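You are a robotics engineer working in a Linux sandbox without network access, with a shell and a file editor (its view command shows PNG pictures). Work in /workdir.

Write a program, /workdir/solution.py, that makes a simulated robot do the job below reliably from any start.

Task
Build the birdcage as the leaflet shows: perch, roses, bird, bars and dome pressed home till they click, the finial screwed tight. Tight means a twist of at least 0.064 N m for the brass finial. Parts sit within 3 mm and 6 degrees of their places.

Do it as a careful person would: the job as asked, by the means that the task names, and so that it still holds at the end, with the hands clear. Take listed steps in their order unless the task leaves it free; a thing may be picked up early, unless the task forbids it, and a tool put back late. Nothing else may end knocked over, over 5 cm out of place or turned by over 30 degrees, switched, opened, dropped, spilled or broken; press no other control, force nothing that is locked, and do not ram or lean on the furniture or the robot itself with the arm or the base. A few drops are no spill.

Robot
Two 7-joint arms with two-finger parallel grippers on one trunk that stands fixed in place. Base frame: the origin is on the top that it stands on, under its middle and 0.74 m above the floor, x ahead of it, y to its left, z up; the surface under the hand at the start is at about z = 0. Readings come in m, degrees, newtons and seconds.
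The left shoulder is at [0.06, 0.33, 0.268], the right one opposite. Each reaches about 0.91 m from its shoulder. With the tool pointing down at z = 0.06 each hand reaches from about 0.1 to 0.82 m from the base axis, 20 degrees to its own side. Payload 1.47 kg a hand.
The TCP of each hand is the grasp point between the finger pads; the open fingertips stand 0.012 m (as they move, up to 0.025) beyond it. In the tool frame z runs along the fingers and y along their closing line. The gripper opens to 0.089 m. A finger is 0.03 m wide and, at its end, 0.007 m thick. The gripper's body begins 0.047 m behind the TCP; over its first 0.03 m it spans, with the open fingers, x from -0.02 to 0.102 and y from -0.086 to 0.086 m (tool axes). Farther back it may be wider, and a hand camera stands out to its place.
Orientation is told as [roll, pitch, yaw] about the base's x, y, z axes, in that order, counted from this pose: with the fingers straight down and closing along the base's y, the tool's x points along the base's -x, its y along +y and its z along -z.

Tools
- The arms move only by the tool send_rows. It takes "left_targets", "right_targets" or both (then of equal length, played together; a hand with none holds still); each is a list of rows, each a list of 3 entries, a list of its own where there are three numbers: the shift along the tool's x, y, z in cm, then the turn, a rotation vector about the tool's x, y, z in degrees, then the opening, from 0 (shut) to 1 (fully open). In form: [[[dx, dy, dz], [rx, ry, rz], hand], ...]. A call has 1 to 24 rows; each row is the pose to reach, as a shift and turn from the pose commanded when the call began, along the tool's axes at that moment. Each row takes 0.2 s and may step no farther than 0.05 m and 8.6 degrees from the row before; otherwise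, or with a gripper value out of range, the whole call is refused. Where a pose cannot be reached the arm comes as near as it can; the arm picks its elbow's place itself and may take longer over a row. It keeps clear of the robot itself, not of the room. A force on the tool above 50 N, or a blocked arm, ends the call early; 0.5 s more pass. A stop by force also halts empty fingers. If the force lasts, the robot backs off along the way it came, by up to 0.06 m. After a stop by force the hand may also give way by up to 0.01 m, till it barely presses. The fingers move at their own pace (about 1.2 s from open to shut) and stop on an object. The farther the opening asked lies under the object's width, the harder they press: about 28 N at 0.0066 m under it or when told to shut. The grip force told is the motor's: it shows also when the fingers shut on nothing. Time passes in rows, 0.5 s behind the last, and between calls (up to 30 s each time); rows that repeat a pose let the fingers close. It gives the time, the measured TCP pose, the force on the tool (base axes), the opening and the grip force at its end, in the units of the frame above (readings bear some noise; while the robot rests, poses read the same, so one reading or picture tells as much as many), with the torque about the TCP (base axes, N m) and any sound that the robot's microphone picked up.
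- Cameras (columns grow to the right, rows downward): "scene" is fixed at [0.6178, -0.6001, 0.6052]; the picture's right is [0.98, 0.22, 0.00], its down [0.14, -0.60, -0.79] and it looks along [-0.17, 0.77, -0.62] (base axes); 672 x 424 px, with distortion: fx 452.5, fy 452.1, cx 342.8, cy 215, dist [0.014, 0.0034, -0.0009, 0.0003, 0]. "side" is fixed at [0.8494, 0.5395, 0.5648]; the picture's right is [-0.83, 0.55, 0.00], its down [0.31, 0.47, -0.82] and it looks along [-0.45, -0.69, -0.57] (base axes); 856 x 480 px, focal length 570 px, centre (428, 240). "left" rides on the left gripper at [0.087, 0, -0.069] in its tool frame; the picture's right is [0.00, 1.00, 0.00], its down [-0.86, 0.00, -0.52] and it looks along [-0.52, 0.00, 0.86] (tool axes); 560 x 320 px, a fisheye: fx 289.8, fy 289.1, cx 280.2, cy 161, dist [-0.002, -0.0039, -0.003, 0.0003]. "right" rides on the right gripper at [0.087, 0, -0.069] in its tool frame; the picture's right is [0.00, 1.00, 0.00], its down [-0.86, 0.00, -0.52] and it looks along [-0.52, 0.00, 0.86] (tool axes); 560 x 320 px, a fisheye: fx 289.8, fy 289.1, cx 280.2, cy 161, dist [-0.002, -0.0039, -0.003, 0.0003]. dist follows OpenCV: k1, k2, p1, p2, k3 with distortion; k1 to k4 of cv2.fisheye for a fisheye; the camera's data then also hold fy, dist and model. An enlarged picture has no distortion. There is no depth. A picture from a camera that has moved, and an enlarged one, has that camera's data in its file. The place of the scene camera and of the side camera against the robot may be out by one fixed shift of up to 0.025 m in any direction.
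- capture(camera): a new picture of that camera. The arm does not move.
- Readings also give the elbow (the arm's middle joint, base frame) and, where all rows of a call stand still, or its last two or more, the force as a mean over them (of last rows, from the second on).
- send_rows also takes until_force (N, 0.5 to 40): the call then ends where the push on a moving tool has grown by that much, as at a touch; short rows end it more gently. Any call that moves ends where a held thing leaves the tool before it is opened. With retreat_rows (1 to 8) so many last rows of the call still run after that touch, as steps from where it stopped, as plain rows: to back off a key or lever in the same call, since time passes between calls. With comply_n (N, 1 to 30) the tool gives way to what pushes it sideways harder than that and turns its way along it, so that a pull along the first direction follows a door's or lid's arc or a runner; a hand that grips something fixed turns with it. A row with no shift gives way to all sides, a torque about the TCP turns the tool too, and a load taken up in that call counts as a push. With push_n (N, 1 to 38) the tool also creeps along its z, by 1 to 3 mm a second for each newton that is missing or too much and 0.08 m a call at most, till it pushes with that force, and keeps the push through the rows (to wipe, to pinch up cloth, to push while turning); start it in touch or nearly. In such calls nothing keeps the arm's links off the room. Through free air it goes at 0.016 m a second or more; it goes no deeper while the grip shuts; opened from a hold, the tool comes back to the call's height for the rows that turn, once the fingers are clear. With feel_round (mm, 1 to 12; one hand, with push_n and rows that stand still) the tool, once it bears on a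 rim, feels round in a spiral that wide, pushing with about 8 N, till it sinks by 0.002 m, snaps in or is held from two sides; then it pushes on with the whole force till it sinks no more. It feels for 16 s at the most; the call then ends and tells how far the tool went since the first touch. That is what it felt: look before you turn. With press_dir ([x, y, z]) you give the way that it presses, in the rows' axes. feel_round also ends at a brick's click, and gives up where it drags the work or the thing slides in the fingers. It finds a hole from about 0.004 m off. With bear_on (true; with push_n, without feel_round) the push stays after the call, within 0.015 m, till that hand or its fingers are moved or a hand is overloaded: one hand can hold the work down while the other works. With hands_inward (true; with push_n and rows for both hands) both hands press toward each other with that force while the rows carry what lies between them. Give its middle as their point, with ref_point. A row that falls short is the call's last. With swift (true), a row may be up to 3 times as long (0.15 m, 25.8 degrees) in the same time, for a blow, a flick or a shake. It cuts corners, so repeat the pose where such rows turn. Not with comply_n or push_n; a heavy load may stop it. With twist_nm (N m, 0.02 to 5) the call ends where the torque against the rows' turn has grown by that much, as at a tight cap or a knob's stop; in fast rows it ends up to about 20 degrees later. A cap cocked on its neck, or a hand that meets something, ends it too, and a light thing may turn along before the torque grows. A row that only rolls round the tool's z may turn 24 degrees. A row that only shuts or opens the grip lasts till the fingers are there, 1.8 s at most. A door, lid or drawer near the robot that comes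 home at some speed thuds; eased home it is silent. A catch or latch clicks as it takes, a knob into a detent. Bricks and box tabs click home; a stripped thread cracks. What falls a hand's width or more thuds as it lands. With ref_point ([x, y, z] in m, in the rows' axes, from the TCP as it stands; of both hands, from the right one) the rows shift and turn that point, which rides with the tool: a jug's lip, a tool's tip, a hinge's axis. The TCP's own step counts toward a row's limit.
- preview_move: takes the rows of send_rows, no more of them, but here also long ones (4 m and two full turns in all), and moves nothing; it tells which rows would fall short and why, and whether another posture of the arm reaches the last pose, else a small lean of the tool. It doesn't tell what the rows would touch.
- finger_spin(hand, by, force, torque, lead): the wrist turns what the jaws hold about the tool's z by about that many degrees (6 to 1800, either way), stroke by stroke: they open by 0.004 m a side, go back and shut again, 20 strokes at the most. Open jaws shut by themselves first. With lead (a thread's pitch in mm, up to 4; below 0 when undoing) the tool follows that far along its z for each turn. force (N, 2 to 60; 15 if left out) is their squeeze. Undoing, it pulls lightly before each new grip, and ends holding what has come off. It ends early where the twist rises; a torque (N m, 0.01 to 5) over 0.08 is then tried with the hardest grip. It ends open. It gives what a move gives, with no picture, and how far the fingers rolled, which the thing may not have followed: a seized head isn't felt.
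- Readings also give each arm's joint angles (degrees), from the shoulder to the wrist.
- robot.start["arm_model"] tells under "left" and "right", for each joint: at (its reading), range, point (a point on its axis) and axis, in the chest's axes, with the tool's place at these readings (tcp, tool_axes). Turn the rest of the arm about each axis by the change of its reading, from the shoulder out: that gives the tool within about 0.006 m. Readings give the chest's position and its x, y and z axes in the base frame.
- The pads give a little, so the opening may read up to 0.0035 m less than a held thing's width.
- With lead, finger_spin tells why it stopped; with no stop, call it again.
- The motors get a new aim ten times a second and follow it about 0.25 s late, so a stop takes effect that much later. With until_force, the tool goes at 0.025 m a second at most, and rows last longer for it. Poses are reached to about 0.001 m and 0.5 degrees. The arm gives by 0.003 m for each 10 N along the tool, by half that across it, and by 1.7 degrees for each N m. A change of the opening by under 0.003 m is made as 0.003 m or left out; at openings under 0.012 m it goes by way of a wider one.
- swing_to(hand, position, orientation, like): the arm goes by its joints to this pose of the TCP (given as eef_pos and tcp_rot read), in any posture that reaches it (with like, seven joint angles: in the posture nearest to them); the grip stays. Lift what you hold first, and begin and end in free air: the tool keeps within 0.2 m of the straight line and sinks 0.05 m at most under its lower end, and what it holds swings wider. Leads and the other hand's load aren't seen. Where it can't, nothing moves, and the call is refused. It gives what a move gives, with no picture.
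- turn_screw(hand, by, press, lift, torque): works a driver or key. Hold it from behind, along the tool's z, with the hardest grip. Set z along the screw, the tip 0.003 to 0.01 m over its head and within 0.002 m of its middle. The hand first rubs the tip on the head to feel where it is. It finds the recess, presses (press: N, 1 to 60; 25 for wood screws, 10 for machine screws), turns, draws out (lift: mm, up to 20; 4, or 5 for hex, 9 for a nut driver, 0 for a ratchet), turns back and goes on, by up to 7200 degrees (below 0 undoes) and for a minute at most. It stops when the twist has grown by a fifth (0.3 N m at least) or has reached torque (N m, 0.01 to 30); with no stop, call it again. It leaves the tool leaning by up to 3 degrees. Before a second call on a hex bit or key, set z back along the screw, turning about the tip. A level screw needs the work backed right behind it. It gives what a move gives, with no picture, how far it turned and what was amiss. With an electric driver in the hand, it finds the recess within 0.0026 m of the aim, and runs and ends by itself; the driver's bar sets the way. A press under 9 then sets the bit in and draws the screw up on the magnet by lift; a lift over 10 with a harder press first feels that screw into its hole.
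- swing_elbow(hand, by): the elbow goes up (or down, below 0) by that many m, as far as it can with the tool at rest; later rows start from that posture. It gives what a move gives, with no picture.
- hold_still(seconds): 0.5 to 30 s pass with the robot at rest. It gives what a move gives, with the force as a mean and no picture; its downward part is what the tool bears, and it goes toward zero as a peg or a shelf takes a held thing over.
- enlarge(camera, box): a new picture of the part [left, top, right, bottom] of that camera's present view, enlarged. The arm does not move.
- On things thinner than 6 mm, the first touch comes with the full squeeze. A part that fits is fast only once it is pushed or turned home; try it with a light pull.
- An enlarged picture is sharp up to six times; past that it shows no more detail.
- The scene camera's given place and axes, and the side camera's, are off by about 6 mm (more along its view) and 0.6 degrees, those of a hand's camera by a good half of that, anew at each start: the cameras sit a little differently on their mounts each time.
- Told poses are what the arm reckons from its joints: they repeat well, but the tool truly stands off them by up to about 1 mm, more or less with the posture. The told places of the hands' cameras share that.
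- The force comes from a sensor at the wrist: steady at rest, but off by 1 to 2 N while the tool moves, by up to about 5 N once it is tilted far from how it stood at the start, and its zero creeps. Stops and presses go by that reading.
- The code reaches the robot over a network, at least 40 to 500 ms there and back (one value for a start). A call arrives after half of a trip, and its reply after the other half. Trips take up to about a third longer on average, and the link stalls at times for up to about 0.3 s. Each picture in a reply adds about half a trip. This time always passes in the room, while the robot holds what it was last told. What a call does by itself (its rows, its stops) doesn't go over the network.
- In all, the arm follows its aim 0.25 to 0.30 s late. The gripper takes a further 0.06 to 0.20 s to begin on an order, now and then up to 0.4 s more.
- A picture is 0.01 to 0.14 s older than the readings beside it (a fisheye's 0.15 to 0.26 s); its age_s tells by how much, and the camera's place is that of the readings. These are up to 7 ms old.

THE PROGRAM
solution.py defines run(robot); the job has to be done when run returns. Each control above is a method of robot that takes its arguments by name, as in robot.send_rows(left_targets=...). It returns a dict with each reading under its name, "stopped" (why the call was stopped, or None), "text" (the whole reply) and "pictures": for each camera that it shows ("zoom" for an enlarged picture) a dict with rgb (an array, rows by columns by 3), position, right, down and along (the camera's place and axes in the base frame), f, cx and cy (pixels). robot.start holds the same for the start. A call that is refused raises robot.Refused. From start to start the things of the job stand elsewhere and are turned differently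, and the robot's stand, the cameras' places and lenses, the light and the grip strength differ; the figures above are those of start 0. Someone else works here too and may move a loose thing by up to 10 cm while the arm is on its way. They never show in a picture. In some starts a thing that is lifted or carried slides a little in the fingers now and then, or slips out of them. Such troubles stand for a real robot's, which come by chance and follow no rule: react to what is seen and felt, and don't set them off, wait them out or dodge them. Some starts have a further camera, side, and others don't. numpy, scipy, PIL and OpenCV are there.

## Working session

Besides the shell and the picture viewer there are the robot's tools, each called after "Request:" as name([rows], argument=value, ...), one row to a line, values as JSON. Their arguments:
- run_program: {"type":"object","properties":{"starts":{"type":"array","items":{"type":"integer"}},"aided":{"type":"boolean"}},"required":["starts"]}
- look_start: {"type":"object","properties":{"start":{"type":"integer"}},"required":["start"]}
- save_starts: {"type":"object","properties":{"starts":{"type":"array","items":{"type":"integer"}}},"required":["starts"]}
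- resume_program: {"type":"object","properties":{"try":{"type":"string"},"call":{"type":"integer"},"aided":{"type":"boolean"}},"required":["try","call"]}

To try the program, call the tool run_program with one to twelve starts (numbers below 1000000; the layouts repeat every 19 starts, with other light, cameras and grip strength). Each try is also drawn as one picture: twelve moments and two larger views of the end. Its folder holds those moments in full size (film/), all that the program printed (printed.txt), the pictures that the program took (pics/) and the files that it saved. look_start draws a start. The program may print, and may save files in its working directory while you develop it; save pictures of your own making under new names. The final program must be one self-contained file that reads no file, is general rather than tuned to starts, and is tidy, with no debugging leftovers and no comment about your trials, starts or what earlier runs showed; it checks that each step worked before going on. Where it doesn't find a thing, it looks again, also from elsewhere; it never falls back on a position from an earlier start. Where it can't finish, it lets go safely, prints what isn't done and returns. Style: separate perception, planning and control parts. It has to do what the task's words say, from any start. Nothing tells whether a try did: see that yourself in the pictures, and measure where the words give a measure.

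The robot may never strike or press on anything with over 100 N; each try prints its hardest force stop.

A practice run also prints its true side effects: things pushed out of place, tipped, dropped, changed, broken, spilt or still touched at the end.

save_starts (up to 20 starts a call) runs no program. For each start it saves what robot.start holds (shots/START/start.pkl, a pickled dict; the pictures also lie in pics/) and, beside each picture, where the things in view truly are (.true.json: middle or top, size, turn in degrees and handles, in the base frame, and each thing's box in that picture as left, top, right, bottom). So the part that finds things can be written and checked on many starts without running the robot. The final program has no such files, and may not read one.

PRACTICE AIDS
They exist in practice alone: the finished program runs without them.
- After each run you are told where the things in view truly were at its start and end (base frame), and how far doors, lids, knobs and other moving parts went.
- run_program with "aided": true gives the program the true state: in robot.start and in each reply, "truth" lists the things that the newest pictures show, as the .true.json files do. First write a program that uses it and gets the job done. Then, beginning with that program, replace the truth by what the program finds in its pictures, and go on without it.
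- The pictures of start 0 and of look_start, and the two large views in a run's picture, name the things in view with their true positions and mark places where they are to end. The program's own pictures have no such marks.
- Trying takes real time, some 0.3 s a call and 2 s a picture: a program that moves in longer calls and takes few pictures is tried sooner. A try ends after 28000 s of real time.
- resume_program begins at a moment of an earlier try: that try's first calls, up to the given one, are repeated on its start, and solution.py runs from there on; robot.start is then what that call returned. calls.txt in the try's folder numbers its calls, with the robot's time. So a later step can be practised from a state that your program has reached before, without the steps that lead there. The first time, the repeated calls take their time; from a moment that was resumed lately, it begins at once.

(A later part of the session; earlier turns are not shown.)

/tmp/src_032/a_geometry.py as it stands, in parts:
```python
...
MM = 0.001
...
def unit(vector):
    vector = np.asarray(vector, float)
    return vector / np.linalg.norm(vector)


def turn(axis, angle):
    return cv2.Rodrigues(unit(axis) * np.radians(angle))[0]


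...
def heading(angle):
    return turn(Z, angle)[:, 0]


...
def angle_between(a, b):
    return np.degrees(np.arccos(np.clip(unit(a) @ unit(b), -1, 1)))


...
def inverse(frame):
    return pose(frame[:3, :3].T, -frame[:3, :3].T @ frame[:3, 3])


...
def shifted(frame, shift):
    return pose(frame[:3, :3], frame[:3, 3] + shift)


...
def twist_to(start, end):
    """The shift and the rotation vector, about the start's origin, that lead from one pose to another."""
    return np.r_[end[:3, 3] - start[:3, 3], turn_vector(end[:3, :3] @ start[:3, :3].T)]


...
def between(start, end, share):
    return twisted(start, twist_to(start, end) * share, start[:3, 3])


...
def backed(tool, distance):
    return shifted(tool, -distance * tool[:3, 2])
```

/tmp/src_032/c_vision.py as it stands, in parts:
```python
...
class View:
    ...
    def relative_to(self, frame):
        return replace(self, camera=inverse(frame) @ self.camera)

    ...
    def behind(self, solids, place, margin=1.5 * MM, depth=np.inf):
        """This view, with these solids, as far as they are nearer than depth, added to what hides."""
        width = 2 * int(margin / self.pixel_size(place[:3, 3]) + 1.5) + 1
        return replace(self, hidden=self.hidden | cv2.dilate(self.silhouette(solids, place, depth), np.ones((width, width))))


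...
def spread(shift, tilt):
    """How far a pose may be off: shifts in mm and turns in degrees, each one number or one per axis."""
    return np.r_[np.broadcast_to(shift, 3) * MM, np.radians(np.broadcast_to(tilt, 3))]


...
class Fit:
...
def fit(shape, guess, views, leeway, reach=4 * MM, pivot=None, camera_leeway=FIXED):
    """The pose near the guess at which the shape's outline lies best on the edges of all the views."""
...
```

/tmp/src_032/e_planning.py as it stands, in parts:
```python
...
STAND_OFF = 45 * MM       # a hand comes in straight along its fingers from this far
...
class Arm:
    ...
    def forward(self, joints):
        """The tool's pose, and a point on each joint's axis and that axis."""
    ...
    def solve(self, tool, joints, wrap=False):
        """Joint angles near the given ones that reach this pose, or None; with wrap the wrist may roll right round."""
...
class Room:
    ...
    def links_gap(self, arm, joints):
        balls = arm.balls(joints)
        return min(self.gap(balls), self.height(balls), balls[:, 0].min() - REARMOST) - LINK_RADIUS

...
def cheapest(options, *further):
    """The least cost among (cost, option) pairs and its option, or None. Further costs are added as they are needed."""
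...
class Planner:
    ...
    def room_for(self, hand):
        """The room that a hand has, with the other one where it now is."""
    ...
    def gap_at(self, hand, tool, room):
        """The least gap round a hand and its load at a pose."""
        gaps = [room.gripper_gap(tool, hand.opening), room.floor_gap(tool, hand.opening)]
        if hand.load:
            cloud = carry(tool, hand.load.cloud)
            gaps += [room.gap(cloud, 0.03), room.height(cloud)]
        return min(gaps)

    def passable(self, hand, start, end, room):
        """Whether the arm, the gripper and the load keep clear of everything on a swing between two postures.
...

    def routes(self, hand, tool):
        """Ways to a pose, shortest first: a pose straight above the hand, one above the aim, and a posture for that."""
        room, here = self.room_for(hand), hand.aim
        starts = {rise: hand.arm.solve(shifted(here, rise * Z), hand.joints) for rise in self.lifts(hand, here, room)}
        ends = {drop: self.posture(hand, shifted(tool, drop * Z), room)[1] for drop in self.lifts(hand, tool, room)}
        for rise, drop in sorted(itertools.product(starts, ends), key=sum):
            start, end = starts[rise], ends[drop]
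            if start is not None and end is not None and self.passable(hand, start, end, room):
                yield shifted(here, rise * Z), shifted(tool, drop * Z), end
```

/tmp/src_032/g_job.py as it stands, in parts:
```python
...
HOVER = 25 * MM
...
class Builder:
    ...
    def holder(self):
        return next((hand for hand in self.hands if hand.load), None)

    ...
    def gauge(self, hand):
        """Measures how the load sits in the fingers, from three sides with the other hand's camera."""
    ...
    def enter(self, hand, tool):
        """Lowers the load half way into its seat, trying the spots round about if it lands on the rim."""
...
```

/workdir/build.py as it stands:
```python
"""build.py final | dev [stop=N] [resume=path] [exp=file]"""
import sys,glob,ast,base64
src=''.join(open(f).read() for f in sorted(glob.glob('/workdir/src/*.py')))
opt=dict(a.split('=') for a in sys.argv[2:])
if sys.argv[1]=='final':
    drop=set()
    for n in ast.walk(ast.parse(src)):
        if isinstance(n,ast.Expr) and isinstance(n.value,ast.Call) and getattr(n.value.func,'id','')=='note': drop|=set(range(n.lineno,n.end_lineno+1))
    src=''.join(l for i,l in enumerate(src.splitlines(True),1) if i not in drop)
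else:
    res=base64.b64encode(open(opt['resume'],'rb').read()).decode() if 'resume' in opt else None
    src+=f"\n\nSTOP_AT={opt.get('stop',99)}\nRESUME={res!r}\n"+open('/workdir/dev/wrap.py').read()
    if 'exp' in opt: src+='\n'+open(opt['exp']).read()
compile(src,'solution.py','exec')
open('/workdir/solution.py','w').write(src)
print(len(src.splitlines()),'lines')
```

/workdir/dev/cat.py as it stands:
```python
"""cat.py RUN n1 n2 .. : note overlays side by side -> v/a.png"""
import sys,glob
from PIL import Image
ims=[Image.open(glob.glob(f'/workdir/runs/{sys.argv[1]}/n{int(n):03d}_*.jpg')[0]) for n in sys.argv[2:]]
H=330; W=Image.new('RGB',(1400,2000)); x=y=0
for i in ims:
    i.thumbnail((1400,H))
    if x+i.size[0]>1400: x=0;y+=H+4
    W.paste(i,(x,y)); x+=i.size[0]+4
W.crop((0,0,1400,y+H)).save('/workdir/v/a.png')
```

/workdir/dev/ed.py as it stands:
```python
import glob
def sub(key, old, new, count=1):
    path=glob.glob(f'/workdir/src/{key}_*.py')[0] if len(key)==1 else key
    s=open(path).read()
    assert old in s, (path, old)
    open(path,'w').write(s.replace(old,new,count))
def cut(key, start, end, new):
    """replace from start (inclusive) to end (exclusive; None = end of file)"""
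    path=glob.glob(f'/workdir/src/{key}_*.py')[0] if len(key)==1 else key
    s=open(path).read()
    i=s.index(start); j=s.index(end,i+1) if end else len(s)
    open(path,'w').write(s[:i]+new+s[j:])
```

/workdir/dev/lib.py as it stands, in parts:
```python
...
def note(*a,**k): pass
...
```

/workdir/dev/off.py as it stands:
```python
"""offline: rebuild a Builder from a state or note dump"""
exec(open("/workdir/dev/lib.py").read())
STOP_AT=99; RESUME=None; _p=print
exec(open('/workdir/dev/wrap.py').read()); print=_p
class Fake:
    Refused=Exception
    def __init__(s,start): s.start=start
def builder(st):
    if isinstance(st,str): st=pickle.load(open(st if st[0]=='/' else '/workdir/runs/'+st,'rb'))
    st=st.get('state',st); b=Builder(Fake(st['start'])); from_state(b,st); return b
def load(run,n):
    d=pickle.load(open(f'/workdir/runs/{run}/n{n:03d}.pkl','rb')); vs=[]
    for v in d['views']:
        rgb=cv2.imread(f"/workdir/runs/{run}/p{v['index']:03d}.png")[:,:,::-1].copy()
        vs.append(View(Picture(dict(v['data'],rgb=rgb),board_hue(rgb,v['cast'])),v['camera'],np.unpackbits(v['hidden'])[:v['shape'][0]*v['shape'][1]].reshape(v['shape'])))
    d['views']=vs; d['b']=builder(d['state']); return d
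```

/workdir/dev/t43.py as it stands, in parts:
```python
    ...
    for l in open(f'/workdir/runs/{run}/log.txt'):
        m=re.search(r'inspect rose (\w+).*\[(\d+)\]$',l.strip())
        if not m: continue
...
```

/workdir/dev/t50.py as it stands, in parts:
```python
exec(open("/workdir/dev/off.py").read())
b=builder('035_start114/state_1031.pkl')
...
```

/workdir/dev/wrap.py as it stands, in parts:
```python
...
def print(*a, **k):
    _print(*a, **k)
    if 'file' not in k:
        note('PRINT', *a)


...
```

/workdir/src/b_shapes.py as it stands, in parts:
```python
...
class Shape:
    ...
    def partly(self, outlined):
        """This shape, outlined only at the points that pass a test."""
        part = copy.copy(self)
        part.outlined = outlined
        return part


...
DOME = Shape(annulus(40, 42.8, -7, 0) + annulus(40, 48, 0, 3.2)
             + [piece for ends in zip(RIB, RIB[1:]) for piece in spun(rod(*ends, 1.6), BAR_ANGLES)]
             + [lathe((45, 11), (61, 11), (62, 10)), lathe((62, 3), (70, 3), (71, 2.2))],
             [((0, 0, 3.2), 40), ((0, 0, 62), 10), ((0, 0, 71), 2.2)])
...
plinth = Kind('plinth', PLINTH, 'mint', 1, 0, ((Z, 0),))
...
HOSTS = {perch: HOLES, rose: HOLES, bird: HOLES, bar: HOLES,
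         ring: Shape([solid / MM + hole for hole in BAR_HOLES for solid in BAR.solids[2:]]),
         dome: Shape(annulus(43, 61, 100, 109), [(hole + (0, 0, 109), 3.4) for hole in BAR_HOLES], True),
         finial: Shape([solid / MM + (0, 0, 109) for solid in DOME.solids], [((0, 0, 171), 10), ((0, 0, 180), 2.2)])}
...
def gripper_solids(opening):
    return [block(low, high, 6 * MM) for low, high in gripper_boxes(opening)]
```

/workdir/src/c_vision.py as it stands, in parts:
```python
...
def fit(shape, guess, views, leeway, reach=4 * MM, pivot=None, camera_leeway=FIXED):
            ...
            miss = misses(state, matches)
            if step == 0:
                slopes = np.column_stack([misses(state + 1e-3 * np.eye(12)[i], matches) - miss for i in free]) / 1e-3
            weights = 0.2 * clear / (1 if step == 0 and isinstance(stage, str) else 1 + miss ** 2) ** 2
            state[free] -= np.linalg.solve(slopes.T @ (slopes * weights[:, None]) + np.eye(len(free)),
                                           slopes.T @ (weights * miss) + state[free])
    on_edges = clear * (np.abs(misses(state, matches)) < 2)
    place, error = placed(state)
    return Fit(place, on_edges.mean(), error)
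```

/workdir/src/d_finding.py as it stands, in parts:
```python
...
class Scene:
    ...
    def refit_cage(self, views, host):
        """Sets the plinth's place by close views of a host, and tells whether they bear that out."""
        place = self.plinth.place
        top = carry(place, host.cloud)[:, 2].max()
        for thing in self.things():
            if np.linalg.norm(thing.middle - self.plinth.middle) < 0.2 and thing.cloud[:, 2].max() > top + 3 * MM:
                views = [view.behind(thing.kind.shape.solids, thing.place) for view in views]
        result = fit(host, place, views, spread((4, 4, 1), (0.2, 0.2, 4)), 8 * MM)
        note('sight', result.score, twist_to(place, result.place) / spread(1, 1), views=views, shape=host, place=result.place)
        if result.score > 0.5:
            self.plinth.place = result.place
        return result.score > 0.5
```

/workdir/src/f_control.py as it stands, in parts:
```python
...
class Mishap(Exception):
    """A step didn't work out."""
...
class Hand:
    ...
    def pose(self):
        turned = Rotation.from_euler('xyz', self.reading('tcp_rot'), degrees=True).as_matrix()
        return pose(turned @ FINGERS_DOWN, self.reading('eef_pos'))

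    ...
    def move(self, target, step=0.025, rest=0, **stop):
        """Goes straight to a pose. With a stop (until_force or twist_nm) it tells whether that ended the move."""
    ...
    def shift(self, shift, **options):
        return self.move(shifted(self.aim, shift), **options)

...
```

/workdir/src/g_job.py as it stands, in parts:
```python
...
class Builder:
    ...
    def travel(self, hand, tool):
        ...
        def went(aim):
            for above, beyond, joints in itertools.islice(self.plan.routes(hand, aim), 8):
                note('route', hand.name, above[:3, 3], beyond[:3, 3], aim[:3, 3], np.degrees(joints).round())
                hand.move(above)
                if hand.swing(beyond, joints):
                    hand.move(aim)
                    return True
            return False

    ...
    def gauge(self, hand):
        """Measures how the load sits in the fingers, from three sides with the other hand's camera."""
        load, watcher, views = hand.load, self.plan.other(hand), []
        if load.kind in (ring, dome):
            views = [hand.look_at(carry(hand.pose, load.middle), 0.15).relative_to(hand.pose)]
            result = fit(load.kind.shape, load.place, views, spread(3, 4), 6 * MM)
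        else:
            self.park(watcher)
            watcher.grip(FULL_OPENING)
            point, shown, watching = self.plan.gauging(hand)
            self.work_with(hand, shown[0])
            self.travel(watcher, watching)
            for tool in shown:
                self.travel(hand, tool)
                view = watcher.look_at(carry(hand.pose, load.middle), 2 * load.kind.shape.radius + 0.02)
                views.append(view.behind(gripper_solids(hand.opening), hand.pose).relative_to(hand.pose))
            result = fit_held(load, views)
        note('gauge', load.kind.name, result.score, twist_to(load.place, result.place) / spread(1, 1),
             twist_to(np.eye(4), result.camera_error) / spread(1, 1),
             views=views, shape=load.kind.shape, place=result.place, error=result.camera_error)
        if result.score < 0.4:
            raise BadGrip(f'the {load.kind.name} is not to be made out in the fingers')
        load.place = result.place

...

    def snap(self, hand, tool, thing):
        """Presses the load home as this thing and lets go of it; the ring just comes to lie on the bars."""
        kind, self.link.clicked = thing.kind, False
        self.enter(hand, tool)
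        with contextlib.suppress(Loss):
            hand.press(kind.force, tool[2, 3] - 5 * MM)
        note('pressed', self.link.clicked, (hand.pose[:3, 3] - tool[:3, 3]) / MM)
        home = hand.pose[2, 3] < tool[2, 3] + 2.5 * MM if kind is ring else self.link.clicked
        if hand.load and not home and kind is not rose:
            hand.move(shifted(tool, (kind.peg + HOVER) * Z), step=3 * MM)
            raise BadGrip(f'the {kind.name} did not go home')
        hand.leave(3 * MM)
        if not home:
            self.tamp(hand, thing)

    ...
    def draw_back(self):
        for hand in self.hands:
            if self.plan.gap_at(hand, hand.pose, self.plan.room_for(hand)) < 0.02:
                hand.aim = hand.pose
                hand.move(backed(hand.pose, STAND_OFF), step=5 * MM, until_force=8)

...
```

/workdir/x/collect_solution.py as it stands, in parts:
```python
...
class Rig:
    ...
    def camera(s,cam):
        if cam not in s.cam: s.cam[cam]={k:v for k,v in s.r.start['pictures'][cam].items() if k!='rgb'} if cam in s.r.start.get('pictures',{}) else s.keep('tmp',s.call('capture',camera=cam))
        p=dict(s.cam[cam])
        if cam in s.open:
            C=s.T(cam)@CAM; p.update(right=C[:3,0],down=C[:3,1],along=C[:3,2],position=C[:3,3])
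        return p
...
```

```bash
cd /workdir; cat > dev/t51.py <<'E'
exec(open("/workdir/dev/off.py").read())
import glob,re,sys,os
for log in sorted(glob.glob('/workdir/runs/03[1-5]_*/log.txt')):
    run=log.split('/')[-2]; kind=None
    for l in open(log):
        w=l.split()
        if len(w)>4 and w[3]=='gauge': kind=w[4]
        if len(w)>4 and w[3]=='sight' and kind in sys.argv[1:]:
            n=int(re.findall(r'\[(\d+)\]$',l.strip())[0]); d=load(run,n); b=d['b']; h=b.holder()
            if kind in('dome','ring'):
                out=[]
                for v in d['views']:
                    tool=v.camera@inverse(h.eye)
                    v=replace(v,hidden=np.zeros_like(v.hidden)).behind(gripper_solids(h.opening)[:8],tool,.5*MM).relative_to(tool)
                    r=fit(h.load.kind.shape,h.load.place,[v],spread(3,4),6*MM)
                    out.append(f"{r.score:.2f} {(twist_to(h.load.place,r.place)/spread(1,1)).round(1)}")
                print(run,kind,*out)
            else:
                host=HOSTS[finial]; place=b.scene.plinth.place
                h2=host.partly(lambda p:(np.hypot(*p.T[:2])<11.5*MM)&(p[:,2]>156*MM)|(p[:,2]<112.3*MM))
                out=[]
                for hh,lee in ((host,spread((4,4,1),(.2,.2,4))),(h2,spread((4,4,1),(.2,.2,.01)))):
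                    r=fit(hh,place,d['views'],lee,8*MM); out.append(f"{r.score:.2f} {(twist_to(place,r.place)/spread(1,1)).round(1)}")
                print(run,kind,*out)
E
python3 dev/t51.py dome; python3 dev/t51.py finial
```

```text
032_start101 dome 0.62 [ 0.   0.2  0.  -0.3  0.1  0.1] 0.61 [ 0.1 -0.  -0.   0.1  0.1  0. ]
032_start104 dome 0.61 [ 0.1 -0.  -0.2 -0.1  0.1  0.2] 0.64 [ 0.   0.  -0.2 -0.2  0.1  0.3]
032_start105 dome 0.63 [ 0.1  0.   0.   0.  -0.  -0.1] 0.61 [ 0.2 -0.  -0.1  0.1 -0.   0. ]
032_start107 dome 0.66 [-0.2 -0.2  0.   0.4 -0.1 -0.1] 0.61 [ 0.1 -0.  -0.4  0.2  0.1 -0.2]
032_start108 dome 0.63 [-0.7  0.1 -0.1 -0.2 -1.1 -0.1] 0.67 [-0.5  0.1 -0.3 -0.1 -1.2 -0. ]
032_start111 dome 0.62 [ 0.3 -0.1 -0.6  0.3  0.5 -0. ] 0.60 [ 0.4  0.  -0.6 -0.1  0.5  0. ]
032_start113 dome 0.61 [ 0.4  0.1 -0.7 -0.1  0.4 -0.1] 0.57 [ 0.5  0.1 -0.7 -0.   0.5 -0. ]
032_start99 dome 0.58 [ 0.  -0.  -0.2  0.2 -0.1  0. ] 0.64 [-0.  -0.1 -0.4  0.3 -0.3  0. ]
035_start115 dome 0.61 [ 0.3 -0.1 -0.3  0.1  0.4  0.1] 0.61 [ 0.1  0.  -0.2  0.1  0.4  0. ]
035_start115 dome 0.60 [ 0.   0.  -0.1  0.1  0.1 -0.2] 0.60 [ 0.1 -0.  -0.2  0.1  0.1 -0.1]
035_start115 dome 0.60 [ 0.7  0.2 -0.9 -0.1  0.7 -0.2] 0.61 [ 0.7 -0.  -0.8  0.5  0.4 -0.2]
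035_start115 dome 0.63 [-0.2  0.3 -0.  -0.3  0.1 -0.2] 0.61 [ 0.1  0.1 -0.3 -0.3  0.3  0.1]
035_start115 dome 0.67 [ 0.5  0.  -0.6  0.3  0.4 -0.1] 0.63 [ 0.5 -0.1 -0.6  0.1  0.4 -0. ]
035_start115 dome 0.66 [ 0.5 -0.1 -0.6  0.3  0.5 -0.1] 0.64 [ 0.4 -0.2 -0.7  0.4  0.  -0.1]
035_start115 dome 0.59 [ 0.2  0.1 -0.3 -0.3  0.3 -0. ] 0.64 [ 0.1  0.1 -0.1  0.   0.4 -0. ]
035_start115 dome 0.65 [ 0.6  0.  -0.7  0.2  0.6 -0.1] 0.63 [ 0.6 -0.1 -0.6  0.2  0.4 -0.2]
035_start115 dome 0.61 [ 0.7  0.2 -0.8 -0.3  0.7 -0.1] 0.62 [ 0.6 -0.1 -0.9  0.5  0.3 -0.2]
035_start118 dome 0.59 [ 0.2 -0.  -0.2  0.4  0.3 -0.4] 0.58 [ 0.2  0.  -0.3  0.2  0.4 -0.1]
035_start119 dome 0.59 [ 0.3  0.1 -0.7 -0.1  0.3  0.1] 0.59 [ 0.2  0.  -0.6  0.1  0.2  0.1]
035_start125 dome 0.60 [ 0.2 -0.  -0.4  0.1  0.3 -0.1] 0.59 [-0.3 -0.1 -0.6  0.2 -0.7 -0.1]
032_start101 finial 0.61 [-1.2  0.5  0.7  0.1  0.2 -0.4] 0.51 [-1.   0.7  0.2  0.2  0.2 -0. ]
032_start104 finial 0.67 [ 1.5 -1.7  0.7 -0.1 -0.1 -0.3] 0.57 [ 1.4 -1.4  0.3  0.1 -0.1  0. ]
032_start105 finial 0.68 [ 0.4 -0.2  0.7 -0.1 -0.1 -0.1] 0.58 [ 0.1  0.  -0.1 -0.   0.1 -0. ]
032_start107 finial 0.66 [-0.1  1.6  0.7  0.   0.1  0.1] 0.55 [ 0.2  1.7 -0.2  0.   0.   0. ]
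032_start108 finial 0.64 [-0.4  0.2  0.6 -0.   0.1  1. ] 0.56 [-0.3  0.3 -0.3  0.   0.1  0. ]
032_start111 finial 0.65 [-0.9  0.8  0.7  0.1  0.1 -0.1] 0.52 [-0.8  0.4 -0.2 -0.1  0.1  0. ]
032_start113 finial 0.65 [0.1 0.9 1.  0.2 0.  0.3] 0.58 [ 0.6  0.5  0.2  0.  -0.1  0. ]
032_start99 finial 0.64 [-0.1  0.1  0.8  0.   0.  -0.3] 0.55 [ 0.2 -0.2 -0.2 -0.1 -0.1  0. ]
035_start118 finial 0.37 [ 1.1 -0.7  0.1 -0.  -0.  -0.4] 0.56 [ 1.2 -0.6  0.1 -0.  -0.1  0. ]
035_start118 finial 0.39 [ 0.9 -1.7 -0.1  0.  -0.  -0.4] 0.52 [ 0.8 -1.8 -0.1 -0.   0.   0. ]
035_start118 finial 0.36 [ 0.6 -0.6 -0.1 -0.   0.2 -0.5] 0.48 [ 0.6 -0.6 -0.1 -0.   0.2  0. ]
035_start118 finial 0.38 [ 0.5 -0.1  0.2 -0.1  0.1 -0.5] 0.53 [ 0.5 -0.1  0.2 -0.   0.1  0. ]
035_start118 finial 0.39 [-0.7  0.2  0.2 -0.1 -0.   0.1] 0.54 [-0.6  0.2  0.2 -0.1 -0.1 -0. ]
035_start118 finial 0.38 [ 0.1 -0.9  0.  -0.  -0.1 -1.4] 0.52 [ 0.1 -0.9  0.1 -0.1 -0.1  0. ]
035_start118 finial 0.40 [ 0.3 -1.2  0.2 -0.  -0.1 -0.5] 0.56 [ 0.2 -1.2  0.3 -0.  -0.  -0. ]
035_start119 finial 0.63 [-2.1 -0.3  0.9 -0.1  0.1  0.1] 0.54 [-1.7  0.2 -0.1  0.1  0.   0. ]
035_start125 finial 0.64 [-0.6 -1.1  0.6 -0.1  0.1  0.3] 0.53 [-0.3 -1.  -0.3 -0.1  0.  -0. ]
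```

```bash
cd /workdir; W=150 ./L 035_start119 | grep -n -B8 -A6 "no way to its aim" | head -60
```

```text
327- 819 1333.1 109 step 12
328- 852 1361.1 115 survey [063]
329- 852 1361.1 115 step 12 surveyed
330- 856 1370.9 115 inspect ring True 0.4641 [ 0.45 -0.102 0.0204] [-0.0259 0.0594 0.9979] [064]
331- 856 1370.9 115 pick right 0 True [ 0.4881 -0.1332 0.0448] [ 0.0259 -0.0594 -0.9979] 0.0318
332- 860 1378.0 116 inspect ring True 0.4641 [ 0.4506 -0.1014 0.0201] [-0.0352 0.0674 0.9971] [065]
333- 864 1384.9 116 grasp 0 0.0189 28.8 [0. 0.4 0. ]
334- 867 1387.8 116 gauge ring 0.7501326 [ 0.7528 -0.7088 0.3842 0.5055 -0.7603 -0.7429] [0. 0. 0. 0. 0. 0.] [066]
335: 867 1387.8 116 PRINT The right hand has no way to its aim.
336- 868 1391.0 116 step 12
337: 868 1391.0 116 PRINT The right hand has no way to its aim.
338- 875 1410.9 116 step 12
339- 908 1437.7 122 survey [067]
340- 908 1437.7 122 step 12 surveyed
341- 912 1450.1 122 inspect ring True 0.5274 [ 0.4903 -0.2467 0.0216] [-0.0011 -0.0431 0.9991] [068]
342- 912 1450.1 122 pick right 1 True [ 0.5236 -0.2096 0.0447] [ 0.0011 0.0431 -0.9991] 0.0318
343- 916 1456.5 123 inspect ring True 0.5274 [ 0.4915 -0.247 0.0204] [ 0.0038 -0.0699 0.9975] [069]
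```

```bash
cd /workdir; W=170 ./L 035_start118 | grep -n -A32 "inspect dome" | tail -42 | grep -v " press "; grep -h "sight" runs/03[25]*/log.txt | awk '{print $5}' | sort -n | head -20 | tr '\n' ' '
```

```text
374-1021 1665.2 312 grasp 0 0.0212 27.7 [0.5 0.1 0.1]
375-1024 1668.1 312 gauge dome 0.7143224 [ 0.1881 -0.1267 0.2675 0.0202 0.1423 0.1104] [0. 0. 0. 0. 0. 0.] [080]
376-1029 1679.5 313 DROP dome [ 0.3786 -0.0004 0.2 ] [-0.0035 -0. -1. ]
377-1030 1680.8 313 PRINT The dome was dropped on purpose.
378-1030 1680.8 313 step 13
379-1063 1708.7 317 survey [081]
380-1063 1708.7 317 step 13 surveyed
381:1068 1721.4 320 inspect dome True 0.5353 [0.378 0.0003 0.1739] [-0.0043 -0.0009 1. ] [082]
382-1068 1721.4 321 pick left 0 True [0.3778 0.0003 0.2178] [ 0.0043 0.0009 -1. ] 0.034
383:1072 1730.3 321 inspect dome True 0.5353 [ 0.3791 -0.0002 0.1718] [-0.0015 -0. 1. ] [083]
384-1076 1737.8 321 grasp 0 0.0221 27.7 [0.3 0.3 0.3]
385-1079 1740.8 321 gauge dome 0.6501498 [ 0.0165 -0.0264 0.826 -0.2667 0.228 0.0612] [0. 0. 0. 0. 0. 0.] [084]
386-1085 1748.7 322 sight 0.9792351 [-0.54 0.94 0.13 0.03 -0.02 -3.61] [085]
387-1085 1748.7 322 ready
388-1087 1753.4 322 peck [0. 0. 0.] 3.487 [0.2 0.2 5.6] [ 0.33 -0.54 3.51]
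402-1101 1768.8 322 send_rows None ['heard: snap'] 
404-1102 1771.4 322 pressed True [-0. -0.35 2.11]
405-1104 1774.4 322 step 14
406-1108 1780.7 323 inspect finial True 0.6009 [0.3493 0.3177 0.0246] [ 0.0063 -0. 1. ] [086]
407-1108 1780.7 324 pick left 1 True [0.3494 0.3177 0.04 ] [-0.0063 0. -1. ] 0.036
408-1112 1788.8 324 inspect finial True 0.6009 [0.3494 0.3174 0.0246] [0.0056 0.0001 1. ] [087]
409-1116 1796.0 324 grasp 0 0.0239 27.7 [0.3 0. 0.7]
410-1119 1802.9 324 send_rows None ['heard: thud'] 
411-1119 1802.9 324 DROP finial [0.5101 0.0313 0.1597] [-0.0059 -0.0021 -1. ]
412-1120 1804.2 324 PRINT The finial was dropped on purpose.
413-1120 1804.2 324 step 14
414-1152 1830.5 330 survey [088]
415-1152 1830.5 330 step 14 surveyed
0.3561349 0.3736354 0.3803343 0.38034773 0.3866744 0.38859951 0.39886788 0.6119068 0.63062537 0.63531053 0.64154947 0.64187336 0.6490225 0.6510817 0.65657854 0.67240626 0.6790157 0.7109768 0.7495503 0.7570964 
```

```bash
cd /workdir; grep -n "sight" runs/035_start118/log.txt | tail -8 | cut -c1-150; cat > dev/t52.py <<'E'
exec(open("/workdir/dev/off.py").read())
import sys
d=load('035_start118',int(sys.argv[1])); b=d['b']; place=b.scene.plinth.place
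for a in range(-8,9,2):
    p=place@pose(turn(Z,a))
    r=fit(HOSTS[finial],p,d['views'],spread((4,4,1),(.2,.2,4)),8*MM); r2=fit(HOSTS[dome],p,d['views'],spread((4,4,1),(.2,.2,4)),8*MM)
    print(a,f"{r.score:.2f}",(twist_to(place,r.place)/spread(1,1)).round(1),f"{r2.score:.2f}",(twist_to(place,r2.place)/spread(1,1)).round(1))
E
python3 dev/t52.py $(grep "sight" runs/035_start118/log.txt | tail -1 | sed 's/.*\[0*\([0-9]*\)\]$/\1/')
```

```text
789:1085 1748.7   322 sight 0.9792351 [-0.54  0.94  0.13  0.03 -0.02 -3.61] [085]
873:1187 1896.8   334 sight 0.3736354 [ 1.08 -0.66  0.13 -0.04 -0.02 -0.37] [092]
987:1328 2124.6   369 sight 0.38859951 [ 0.88 -1.75 -0.14  0.02 -0.01 -0.42] [101]
1036:1381 2193.1   375 sight 0.3561349 [ 0.6045 -0.6052 -0.1034 -0.0395  0.1766 -0.4893] [104]
1085:1434 2261.4   381 sight 0.38034773 [ 0.4595 -0.1289  0.2041 -0.0636  0.1111 -0.5014] [107]
1134:1487 2329.8   386 sight 0.3866744 [-0.6768  0.1705  0.2127 -0.0575 -0.0288  0.1449] [110]
1192:1559 2442.6   396 sight 0.3803343 [ 0.08 -0.88  0.05 -0.02 -0.12 -1.4 ] [115]
1241:1612 2512.1   402 sight 0.39886788 [ 0.26 -1.25  0.19 -0.03 -0.06 -0.53] [118]
-8 0.38 [ 0.2 -1.1  0.3  0.  -0.  -7.1] 0.18 [ 3.5  2.8  0.  -0.   0.  -6.3]
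-6 0.39 [ 0.3 -1.2  0.3 -0.  -0.1 -5. ] 0.23 [ 3.3  0.1  0.3  0.   0.  -4. ]
-4 0.40 [ 0.2 -1.1  0.4  0.  -0.  -3.5] 0.44 [-0.   0.1  0.1 -0.   0.  -1.4]
-2 0.39 [ 0.2 -1.2  0.3  0.  -0.  -1.5] 0.84 [ 0.  -1.2  0.5  0.   0.  -0. ]
0 0.40 [ 0.3 -1.2  0.2 -0.  -0.1 -0.5] 0.85 [ 0.  -1.2  0.5  0.   0.  -0. ]
2 0.66 [ 0.3 -0.8  1.2  0.1 -0.1  4.5] 0.85 [ 0.  -1.2  0.5  0.   0.  -0. ]
4 0.66 [ 0.3 -0.9  1.2  0.1 -0.1  4.5] 0.86 [-0.  -1.2  0.5 -0.   0.   0.1]
6 0.67 [ 0.4 -1.2  1.2  0.  -0.1  4.6] 0.19 [ 1.8 -2.5 -0.5 -0.   0.   3.3]
8 0.46 [ 0.2 -1.2  0.3  0.  -0.   6. ] 0.15 [-1.4 -0.9  0.4 -0.   0.   6.3]
```

```bash
cd /workdir; cat > dev/t53.py <<'E'
exec(open("/workdir/dev/off.py").read())
import sys
for n in (80,84):
  d=load('035_start118',n); place=d['place']
  for a in range(-8,9,2):
    p=place@pose(turn(Z,a))
    r=fit(DOME,p,d['views'],spread(3,4),6*MM)
    print(n,a,f"{r.score:.2f}",(twist_to(place,r.place)/spread(1,1)).round(1))
E
python3 dev/t53.py; W=170 ./L 035_start118 1086 1103; python3 dev/cat.py 035_start118 84 85
```

```text
80 -8 0.49 [-0.5 -0.   0.8  0.  -0.9  7. ]
80 -6 0.52 [-0.5 -0.   0.8  0.1 -0.9  5.2]
80 -4 0.51 [-0.4 -0.   0.8 -0.1 -0.8  5.1]
80 -2 0.71 [ 0. -0. -0.  0.  0.  0.]
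80 0 0.72 [-0. -0.  0. -0.  0.  0.]
80 2 0.72 [-0.  0.  0. -0. -0. -0.]
80 4 0.52 [-0.4 -0.1  0.5 -0.5 -0.7 -4.9]
80 6 0.52 [-0.4 -0.1  0.5 -0.6 -0.8 -5. ]
80 8 0.49 [-0.5 -0.   0.8  0.1 -1.  -7.1]
84 -8 0.45 [-0.3 -0.   0.8  0.4 -0.1  7.4]
84 -6 0.49 [-0.3 -0.   0.7  0.5 -0.1  4.9]
84 -4 0.49 [-0.3 -0.   0.7  0.4 -0.1  4.9]
84 -2 0.64 [ 0.  -0.   0.   0.1  0.1 -0. ]
84 0 0.65 [ 0. -0.  0.  0.  0. -0.]
84 2 0.65 [-0.  -0.   0.   0.1  0.  -0. ]
84 4 0.46 [-0.3 -0.1  0.7  0.3 -0.4 -5.1]
84 6 0.45 [-0.3  0.   0.5  0.2 -0.6 -5.2]
84 8 0.45 [-0.3  0.1  0.1  0.1 -1.  -7.8]
1087 1753.4 322 peck [0. 0. 0.] 3.487 [0.2 0.2 5.6] [ 0.33 -0.54 3.51]
1088 1754.5 322 press [0. 0.4 7.2] [ 0. -0.1 0. 0. 0. 0. ]
1089 1755.6 322 press [ 0.2 -0.7 8.2] [ 0. 0.3 0. -0.1998 -0.1004 -0.0012]
1090 1756.7 322 press [0.6 0. 9.6] [-0.2 0.2 -0.1 -0.0997 -0.2002 -0.0007]
1091 1757.8 322 press [ 0.3 0.7 11.1] [-0.1 -0.1 -0.1 0.0002 -0.1 -0. ]
1092 1758.9 322 press [ 0.3 -0.5 12.1] [-0.2 0.2 -0.1 -0.0997 -0.2002 -0.0007]
1093 1760.0 322 press [ 0.3 -0.4 12.1] [-0.2 0.3 -0.1 -0.0997 -0.2002 -0.0007]
1094 1761.1 322 press [-0.5 0. 15. ] [ 0.2 0.1 -0.2 -0.2 -0.0002 -0.1011]
1095 1762.2 322 press [ 0. -0.3 16.3] [ 0.1 0.3 -0.2 -0.1999 -0.1002 -0.1012]
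1096 1763.3 322 press [ 0.4 0.9 18. ] [ 0. 0. -0.3 -0.1998 -0.1004 -0.0012]
1097 1764.4 322 press [ 1.1 -0.8 17.3] [-0.3 0.4 -0.3 -0.2997 -0.2005 -0.0021]
1098 1765.5 322 press [-0.1 0.1 19.3] [ 0. -0.1 -0.4 0. 0. 0. ]
1099 1766.6 322 press [ 0.2 0.1 20.7] [-0.1 -0.1 -0.4 0. 0. 0. ]
1100 1767.8 322 press [ 0.9 -0.2 21.7] [-0.4 0.1 -0.4 -0.0997 -0.2002 -0.0007]
1101 1768.8 322 send_rows None ['heard: snap'] 
1101 1768.8 322 press [ 1.5 -2.3 21.1] [-0.2 0.4 -1.4 -0.1 -0.2 -0.1]
1102 1771.4 322 pressed True [-0. -0.35 2.11]
```

View /workdir/v/a.png

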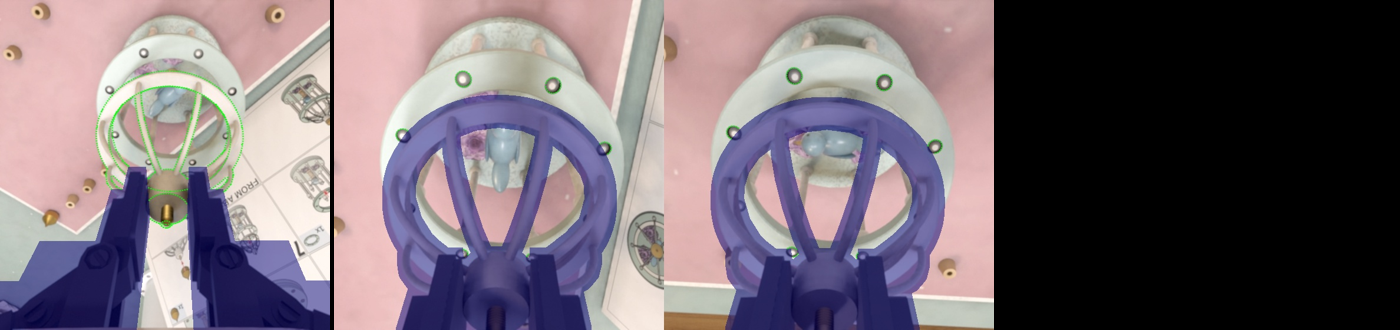

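```bash
cd /workdir; cat > dev/t54.py <<'E'
exec(open("/workdir/dev/off.py").read())
d=load('035_start114',71); b=d['b']; h=b.hands[0]; arm=h.arm
t=pose(h.pose[:3,:3],(0.638,0.2329,0.1014)); s=arm.solve(t,h.joints); e=np.radians([63,7,-37,128,88,55,55])
print(np.degrees(s).round())
A,B=arm.forward(s)[0],arm.forward(e)[0]
for k in np.linspace(0,1,9):
    j=s+(e-s)*k; T=arm.forward(j)[0]; S=between(A,B,k)
    print(np.degrees(j).round(),T[:3,3].round(3),T[:3,2].round(2),(twist_to(S,T)/spread(1,1)).round())
E
python3 dev/t54.py; grep -B1 "refused swing" runs/032_start111/log.txt | cut -c1-170 | head -24
```

```text
[  44.   32.  -28.  106.  -31.   44. -105.]
[  44.   32.  -28.  106.  -31.   44. -105.] [0.638 0.233 0.101] [ 0.28  0.51 -0.81] [ 0.  0.  0. -0. -0.  0.]
[ 46.  29. -29. 109. -16.  46. -85.] [0.604 0.208 0.096] [ 0.17  0.39 -0.91] [-12.  10. -20. -13.  -1.  43.]
[ 49.  25. -30. 112.  -1.  47. -65.] [0.572 0.177 0.094] [ 0.07  0.22 -0.97] [-23.  13. -37. -26.   7.  86.]
[ 51.  22. -31. 114.  13.  48. -45.] [0.541 0.14  0.097] [-0.01  0.03 -1.  ] [-31.  10. -49. -39.  22. 128.]
[ 53.  19. -32. 117.  28.  50. -25.] [0.515 0.099 0.106] [-0.07 -0.18 -0.98] [ -36.    4.  -53.   51.  -45. -166.]
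[ 56.  16. -33. 120.  43.  51.  -5.] [0.493 0.058 0.124] [-0.1  -0.39 -0.92] [ -36.   -3.  -50.   36.  -45. -120.]
[ 58.  13. -35. 123.  58.  52.  15.] [0.477 0.019 0.149] [-0.09 -0.59 -0.8 ] [-30.  -8. -40.  22. -38. -77.]
[ 61.  10. -36. 125.  73.  54.  35.] [ 0.467 -0.015  0.181] [-0.06 -0.75 -0.65] [-18.  -8. -22.  10. -23. -36.]
[ 63.   7. -37. 128.  88.  55.  55.] [ 0.464 -0.042  0.218] [ 0.01 -0.88 -0.48] [ 0. -0.  0.  0. -0.  0.]
 227  464.5    85 route left [0.3876 0.1703 0.1714] [0.543  0.2745 0.0636] [0.543  0.2745 0.0636] [   4.   68.  -31.   61.   59.  125. -153.]
 229  467.6    85 refused swing_to was refused: it found no way there; nothing moved
 229  467.6    85 route left [0.3876 0.1703 0.1264] [0.543  0.2745 0.1536] [0.543  0.2745 0.0636] [   6.   60.  -35.   63.   60.  132. -149.]
 231  469.4    85 refused swing_to was refused: it found no way there; nothing moved
 231  469.4    85 route left [0.3876 0.1703 0.1714] [0.543  0.2745 0.1086] [0.543  0.2745 0.0636] [   5.   64.  -33.   63.   59.  129. -151.]
 233  471.3    85 refused swing_to was refused: it found no way there; nothing moved
 233  471.3    85 route left [0.3876 0.1703 0.2164] [0.543  0.2745 0.0636] [0.543  0.2745 0.0636] [   4.   68.  -31.   61.   59.  125. -153.]
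 235  473.1    85 refused swing_to was refused: it found no way there; nothing moved
 235  473.1    85 route left [0.3876 0.1703 0.1264] [0.543  0.2745 0.1986] [0.543  0.2745 0.0636] [   7.   56.  -37.   62.   61.  136. -146.]
 237  475.3    85 refused swing_to was refused: it found no way there; nothing moved
 237  475.3    86 route left [0.3876 0.1703 0.1714] [0.543  0.2745 0.1536] [0.543  0.2745 0.0636] [   6.   60.  -35.   63.   60.  132. -149.]
 239  477.1    86 refused swing_to was refused: it found no way there; nothing moved
 239  477.1    86 route left [0.3876 0.1703 0.2164] [0.543  0.2745 0.1086] [0.543  0.2745 0.0636] [   5.   64.  -33.   63.   59.  129. -151.]
 241  478.9    86 refused swing_to was refused: it found no way there; nothing moved
 241  478.9    86 route left [0.3876 0.1703 0.2614] [0.543  0.2745 0.0636] [0.543  0.2745 0.0636] [   4.   68.  -31.   61.   59.  125. -153.]
 243  480.8    86 refused swing_to was refused: it found no way there; nothing moved
--
 374  743.4   121 route left [0.4289 0.172  0.1222] [0.47   0.0117 0.1601] [0.47   0.0117 0.1151] [  53.    7.  -22.  125.   38.   41. -136.]
 376  745.2   121 refused swing_to was refused: it found no way there; nothing moved
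--
 448  911.5   276 route right [ 0.4606 -0.0235  0.2802] [ 0.47   -0.012   0.1757] [ 0.47   -0.012   0.1757] [  54.    6.  -23.  124.   36.   43. -134.]
 449  911.5   276 refused swing_to was refused: it found no way there; nothing moved
 449  911.5   276 route right [ 0.4606 -0.0235  0.2802] [ 0.47   -0.012   0.2207] [ 0.47   -0.012   0.1757] [  54.    2.  -23.  121.   30.   48. -128.]
 450  911.5   276 refused swing_to was refused: it found no way there; nothing moved
```

```bash
cd /workdir; for r in runs/02[7-9]* runs/03[0-5]*; do s=$(grep "PRINT.*slipped" $r/log.txt | awk '{printf "%s@%d ", $6, $2}'); echo "$(basename $r) $(grep -o 'built [0-9]* time [0-9]*' $r/printed.txt | tail -1) | $s"; done | awk -F'|' '{print}' | column -c 200
```

```text
bash: column: command not found
```

```bash
cd /workdir; for r in runs/02[7-9]* runs/03[0-5]*; do s=$(grep "PRINT.*slipped" $r/log.txt | awk '{printf "%s@%d ", $6, $2}'); echo -n "$(basename $r | sed s/_start/:/) $(grep -o 'built [0-9]*' $r/printed.txt | tail -1 | cut -c7-) $s| "; done; echo
```

```text
027:19  | 027:20 1 | 027:22  | 027:25  | 027:27  | 027:28  | 027:30 0 | 027:31  | 027:32 1 rose@321 | 027:33 15 | 027:34 15 | 027:36  | 028:38 4 | 028:39 1 rose@285 rose@376 | 028:41 4 | 028:44 0 | 028:46 4 perch@261 | 028:47 4 rose@241 | 028:49 1 | 028:51 4 | 029:52 1 | 029:53 4 rose@232 | 029:54 0 | 029:55 2 | 029:56 1 rose@219 rose@376 rose@456 rose@549 rose@629 rose@719 | 029:58 1 perch@213 rose@503 | 029:63 2 | 029:68 2 | 030:57 9 | 030:59 15 bird@403 | 030:60 15 | 030:62 15 bar@1635 | 030:65 10 rose@492 | 030:66 10 | 030:77 15 | 030:82 11 | 031:79 4 | 031:87 4 perch@141 | 031:88 4 | 031:89 3 | 031:92 4 rose@1008 | 031:93 4 | 031:94 4 | 031:96 4 | 032:101 15 | 032:103 2 perch@161 rose@475 | 032:104 15 | 032:105 15 dome@1386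 | 032:106 3 bird@456 | 032:107 15 rose@257 bird@566 bird@702 dome@1619 | 032:108 15 rose@489 ring@1613 | 032:111 15 rose@765 rose@926 | 032:112  | 032:113 15 | 032:95 9 | 032:99 15 ring@1458 | 033:112 0 | 034:99 3 | 035:114 11 | 035:115 13 | 035:116 12 | 035:117 12 bar@603 | 035:118 14 rose@267 finial@1941 | 035:119 15 dome@1609 | 035:120 12 | 035:122 12 | 035:125 15 | 035:131 12 bar@1254 | 
```

```bash
cd /workdir; cp -r src /tmp/src_035; PYTHONPATH=dev python3 - <<'E'
from ed import *
sub('c','''    return Fit(place, on_edges.mean(), error)
''','''    return Fit(place, on_edges.mean(), error)


def fit_round(shape, guess, views, leeway, reach):
    """A fit from several turns about the shape's axis: a few degrees lay one edge of a thin rib on its other edge."""
    return max((fit(shape, guess @ pose(turn(Z, angle)), views, leeway, reach) for angle in (0, 4, -4, 8, -8)),
               key=lambda result: result.score)
''')
sub('d',"result = fit(host, place, views, spread((4, 4, 1), (0.2, 0.2, 4)), 8 * MM)","result = fit_round(host, place, views, spread((4, 4, 1), (0.2, 0.2, 4)), 8 * MM)")
sub('g',"result = fit(load.kind.shape, load.place, views, spread(3, 4), 6 * MM)","result = fit_round(load.kind.shape, load.place, views, spread(3, 4), 6 * MM)")
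sub('g','''        self.enter(hand, tool)
        with contextlib''','''        self.enter(hand, tool)
        if kind is dome:
            self.check_unturned(hand)
        with contextlib''')
sub('g','''    def snap(self, hand, tool, thing):''','''    def check_unturned(self, hand):
        """The dome enters its round seat any way round, so only a look tells if it has turned in the fingers."""
        before = hand.load.place
        self.gauge(hand)
        if angle_between(before[:3, 0], hand.load.place[:3, 0]) > 3:
            hand.shift((hand.load.kind.peg + HOVER) * Z, step=3 * MM)
            raise Mishap(f'the {hand.load.kind.name} has turned in the fingers')

    def snap(self, hand, tool, thing):''')
sub('e','''    def routes(self, hand, tool):
        """Ways to a pose, shortest first: a pose straight above the hand, one above the aim, and a posture for that."""
''','''    def routes(self, hand, tool):
        """Ways to a pose: a pose straight above the hand, one above the aim, and a posture for that.

        The lowest way comes first. Where the robot doesn't take that it may go round about, so the highest ones follow.
        """
''')
cut('e',"        for rise, drop in sorted(itertools.product(starts, ends), key=sum):","\0END" if False else "                yield shifted(here, rise * Z), shifted(tool, drop * Z), end",'''        pairs = sorted(itertools.product(starts, ends), key=sum)

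        def free(pairs):
            for rise, drop in pairs:
                start, end = starts[rise], ends[drop]
                if start is not None and end is not None and self.passable(hand, start, end, room):
    ''')
sub('e','''                    yield shifted(here, rise * Z), shifted(tool, drop * Z), end''','''                    yield shifted(here, rise * Z), shifted(tool, drop * Z), end

        return itertools.chain(itertools.islice(free(pairs), 1), itertools.islice(free(reversed(pairs)), 7))

    def way_out(self, hand):
        """A pose nearby that a hemmed-in hand reaches by going straight, best along its fingers; None if it has room."""
        room, here = self.room_for(hand), hand.pose

        def tightness(tool):
            joints = hand.arm.solve(tool, hand.joints)
            gap = -0.02 if joints is None else min(self.gap_at(hand, tool, room), room.links_gap(hand.arm, joints) + 0.01)
            return max(1 - gap / 0.02, 0) ** 2

        ways = [-here[:3, 2], Z] + [unit(heading(yaw) + rise * Z) for rise in (1, 0.1) for yaw in range(0, 360, 30)]
        return None if tightness(here) == 0 else cheapest(
            [(0.5 * min(index, 1), shifted(here, STAND_OFF * way)) for index, way in enumerate(ways)],
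            lambda tool: sum(tightness(between(here, tool, share)) for share in np.linspace(0.1, 1, 10)))[1]''')
sub('g',"itertools.islice(self.plan.routes(hand, aim), 8)","self.plan.routes(hand, aim)")
sub('g','''            if self.plan.gap_at(hand, hand.pose, self.plan.room_for(hand)) < 0.02:
                hand.aim = hand.pose
                hand.move(backed(hand.pose, STAND_OFF), step=5 * MM, until_force=8)''','''            clear = self.plan.way_out(hand)
            if clear is not None:
                note('way out', hand.name, (clear - hand.pose)[:3, 3] / MM)
                hand.aim = hand.pose
                hand.move(clear, step=5 * MM, until_force=8)''')
E
tail -45 src/e_planning.py; cat dev/lib.py | head -20
cat > dev/t55.py <<'E'
exec(open("/workdir/dev/off.py").read())
import sys,time
for s in sys.argv[1:]:
    b=builder(s)
    for h in b.hands:
        t=time.time(); w=b.plan.way_out(h); print(s,h.name,h.pose[:3,3],h.pose[:3,2].round(2),None if w is None else ((w-h.pose)[:3,3]/MM).round(),round(time.time()-t,1))
        if w is not None:
            j=h.arm.solve(w,h.joints); room=b.plan.room_for(h); print('  ',b.plan.gap_at(h,h.pose,room),room.links_gap(h.arm,h.joints),'->',b.plan.gap_at(h,w,room),room.links_gap(h.arm,j))
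E
python3 build.py dev; ls runs/035_start119/state_08*; python3 dev/t55.py 035_start114/state_1031.pkl 035_start114/state_1032.pkl 035_start119/state_0868.pkl
```

```text
            shifts = np.linspace(ORIGIN, aside, int(np.linalg.norm(aside) / 0.02 + 1.8))
            margin = 15 * MM + 0.1 * min(np.linalg.norm(straight - first), np.linalg.norm(straight - last), 0.1)
            if room.links_gap(hand.arm, joints) < MM or any(self.gap_at(hand, shifted(tool, shift), room) < margin
                                                            for shift in shifts):
                return False
        return True

    def lifts(self, hand, tool, room):
        """The heights above a pose to and from which a hand can go straight."""
        least = min(self.gap_at(hand, tool, room), 8 * MM) - MM
        free = itertools.takewhile(lambda lift: self.gap_at(hand, shifted(tool, lift * Z), room) > least,
                                   np.arange(17) * 15 * MM)
        return list(free)[::3]

    def routes(self, hand, tool):
        """Ways to a pose: a pose straight above the hand, one above the aim, and a posture for that.

        The lowest way comes first. Where the robot doesn't take that it may go round about, so the highest ones follow.
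        """
        room, here = self.room_for(hand), hand.aim
        starts = {rise: hand.arm.solve(shifted(here, rise * Z), hand.joints) for rise in self.lifts(hand, here, room)}
        ends = {drop: self.posture(hand, shifted(tool, drop * Z), room)[1] for drop in self.lifts(hand, tool, room)}
        pairs = sorted(itertools.product(starts, ends), key=sum)

        def free(pairs):
            for rise, drop in pairs:
                start, end = starts[rise], ends[drop]
                if start is not None and end is not None and self.passable(hand, start, end, room):
                    yield shifted(here, rise * Z), shifted(tool, drop * Z), end

        return itertools.chain(itertools.islice(free(pairs), 1), itertools.islice(free(reversed(pairs)), 7))

    def way_out(self, hand):
        """A pose nearby that a hemmed-in hand reaches by going straight, best along its fingers; None if it has room."""
        room, here = self.room_for(hand), hand.pose

        def tightness(tool):
            joints = hand.arm.solve(tool, hand.joints)
            gap = -0.02 if joints is None else min(self.gap_at(hand, tool, room), room.links_gap(hand.arm, joints) + 0.01)
            return max(1 - gap / 0.02, 0) ** 2

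        ways = [-here[:3, 2], Z] + [unit(heading(yaw) + rise * Z) for rise in (1, 0.1) for yaw in range(0, 360, 30)]
        return None if tightness(here) == 0 else cheapest(
            [(0.5 * min(index, 1), shifted(here, STAND_OFF * way)) for index, way in enumerate(ways)],
            lambda tool: sum(tightness(between(here, tool, share)) for share in np.linspace(0.1, 1, 10)))[1]
import pickle,glob,sys,time
sys.path.insert(0,'/workdir')
from grid import grid
import os
def note(*a,**k): pass
for _f in sorted(glob.glob('/workdir/src/*.py')):
    if os.path.basename(_f)[0]<=os.environ.get('UPTO','z'): exec(compile(open(_f).read(),_f,'exec'))
np.set_printoptions(precision=4,suppress=True,linewidth=170)
CAM0=pose(np.array([[0,1,0],[-0.856,0,-0.517],[-0.517,0,0.856]]).T,[0.087,0,-0.068]); CAM0[:3,:3]=Rotation.from_matrix(CAM0[:3,:3]).as_matrix()
def tool_of(st,h): return pose(Rotation.from_euler('xyz',st[h+'_tcp_rot'],degrees=True).as_matrix()@FINGERS_DOWN,st[h+'_eef_pos'])
class Rec:
    def __init__(s,run):
        s.run=run; s.d={t[0]:t for t in pickle.load(open(f'/workdir/runs/{run}/rec.pkl','rb'))}; s.eye={'left':CAM0,'right':CAM0}
    def load(s):
        e=pickle.load(open('/workdir/dev/eyes.pkl','rb'))[s.run]; s.eye,s.plinth=e; return s
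    def bgr(s,tag): return cv2.imread(f'/workdir/runs/{s.run}/{tag}.png')
    def tool(s,tag,h=None): return tool_of(s.d[tag][2],h or s.d[tag][4])
    def truth(s,name,tag=None):
        out={}
        for t in ([s.d[tag]] if tag else s.d.values()):
2354 lines
runs/035_start119/state_0802.pkl
runs/035_start119/state_0819.pkl
runs/035_start119/state_0852.pkl
runs/035_start119/state_0868.pkl
runs/035_start119/state_0875.pkl
035_start114/state_1031.pkl left [0.5383 0.1381 0.1115] [-0.47  0.5  -0.72] [-45.   0.   4.] 0.8
   0.03 -0.0013212958600412744 -> 0.023549435499870427 0.012269923945747142
035_start114/state_1031.pkl right [ 0.4203 -0.4198  0.3001] [-0. -0. -1.] None 0.0
035_start114/state_1032.pkl left [0.5382 0.138  0.1117] [-0.47  0.5  -0.72] [-45.   0.   4.] 0.8
   0.03 -0.0012462464536436638 -> 0.02375169132040486 0.012211082330282938
035_start114/state_1032.pkl right [ 0.4203 -0.4198  0.3001] [-0. -0. -1.] None 0.0
035_start119/state_0868.pkl left [0.4201 0.4215 0.3001] [ 0.  0. -1.] None 0.0
035_start119/state_0868.pkl right [ 0.4855 -0.1263  0.1353] [ 0.04 -0.07 -1.  ] [ 39. -22.   4.] 0.6
   0.004646844285736484 0.04603489341580848 -> 0.03 0.03849143244138699
```

```bash
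cd /workdir; python3 build.py dev
```

```text
2354 lines
```

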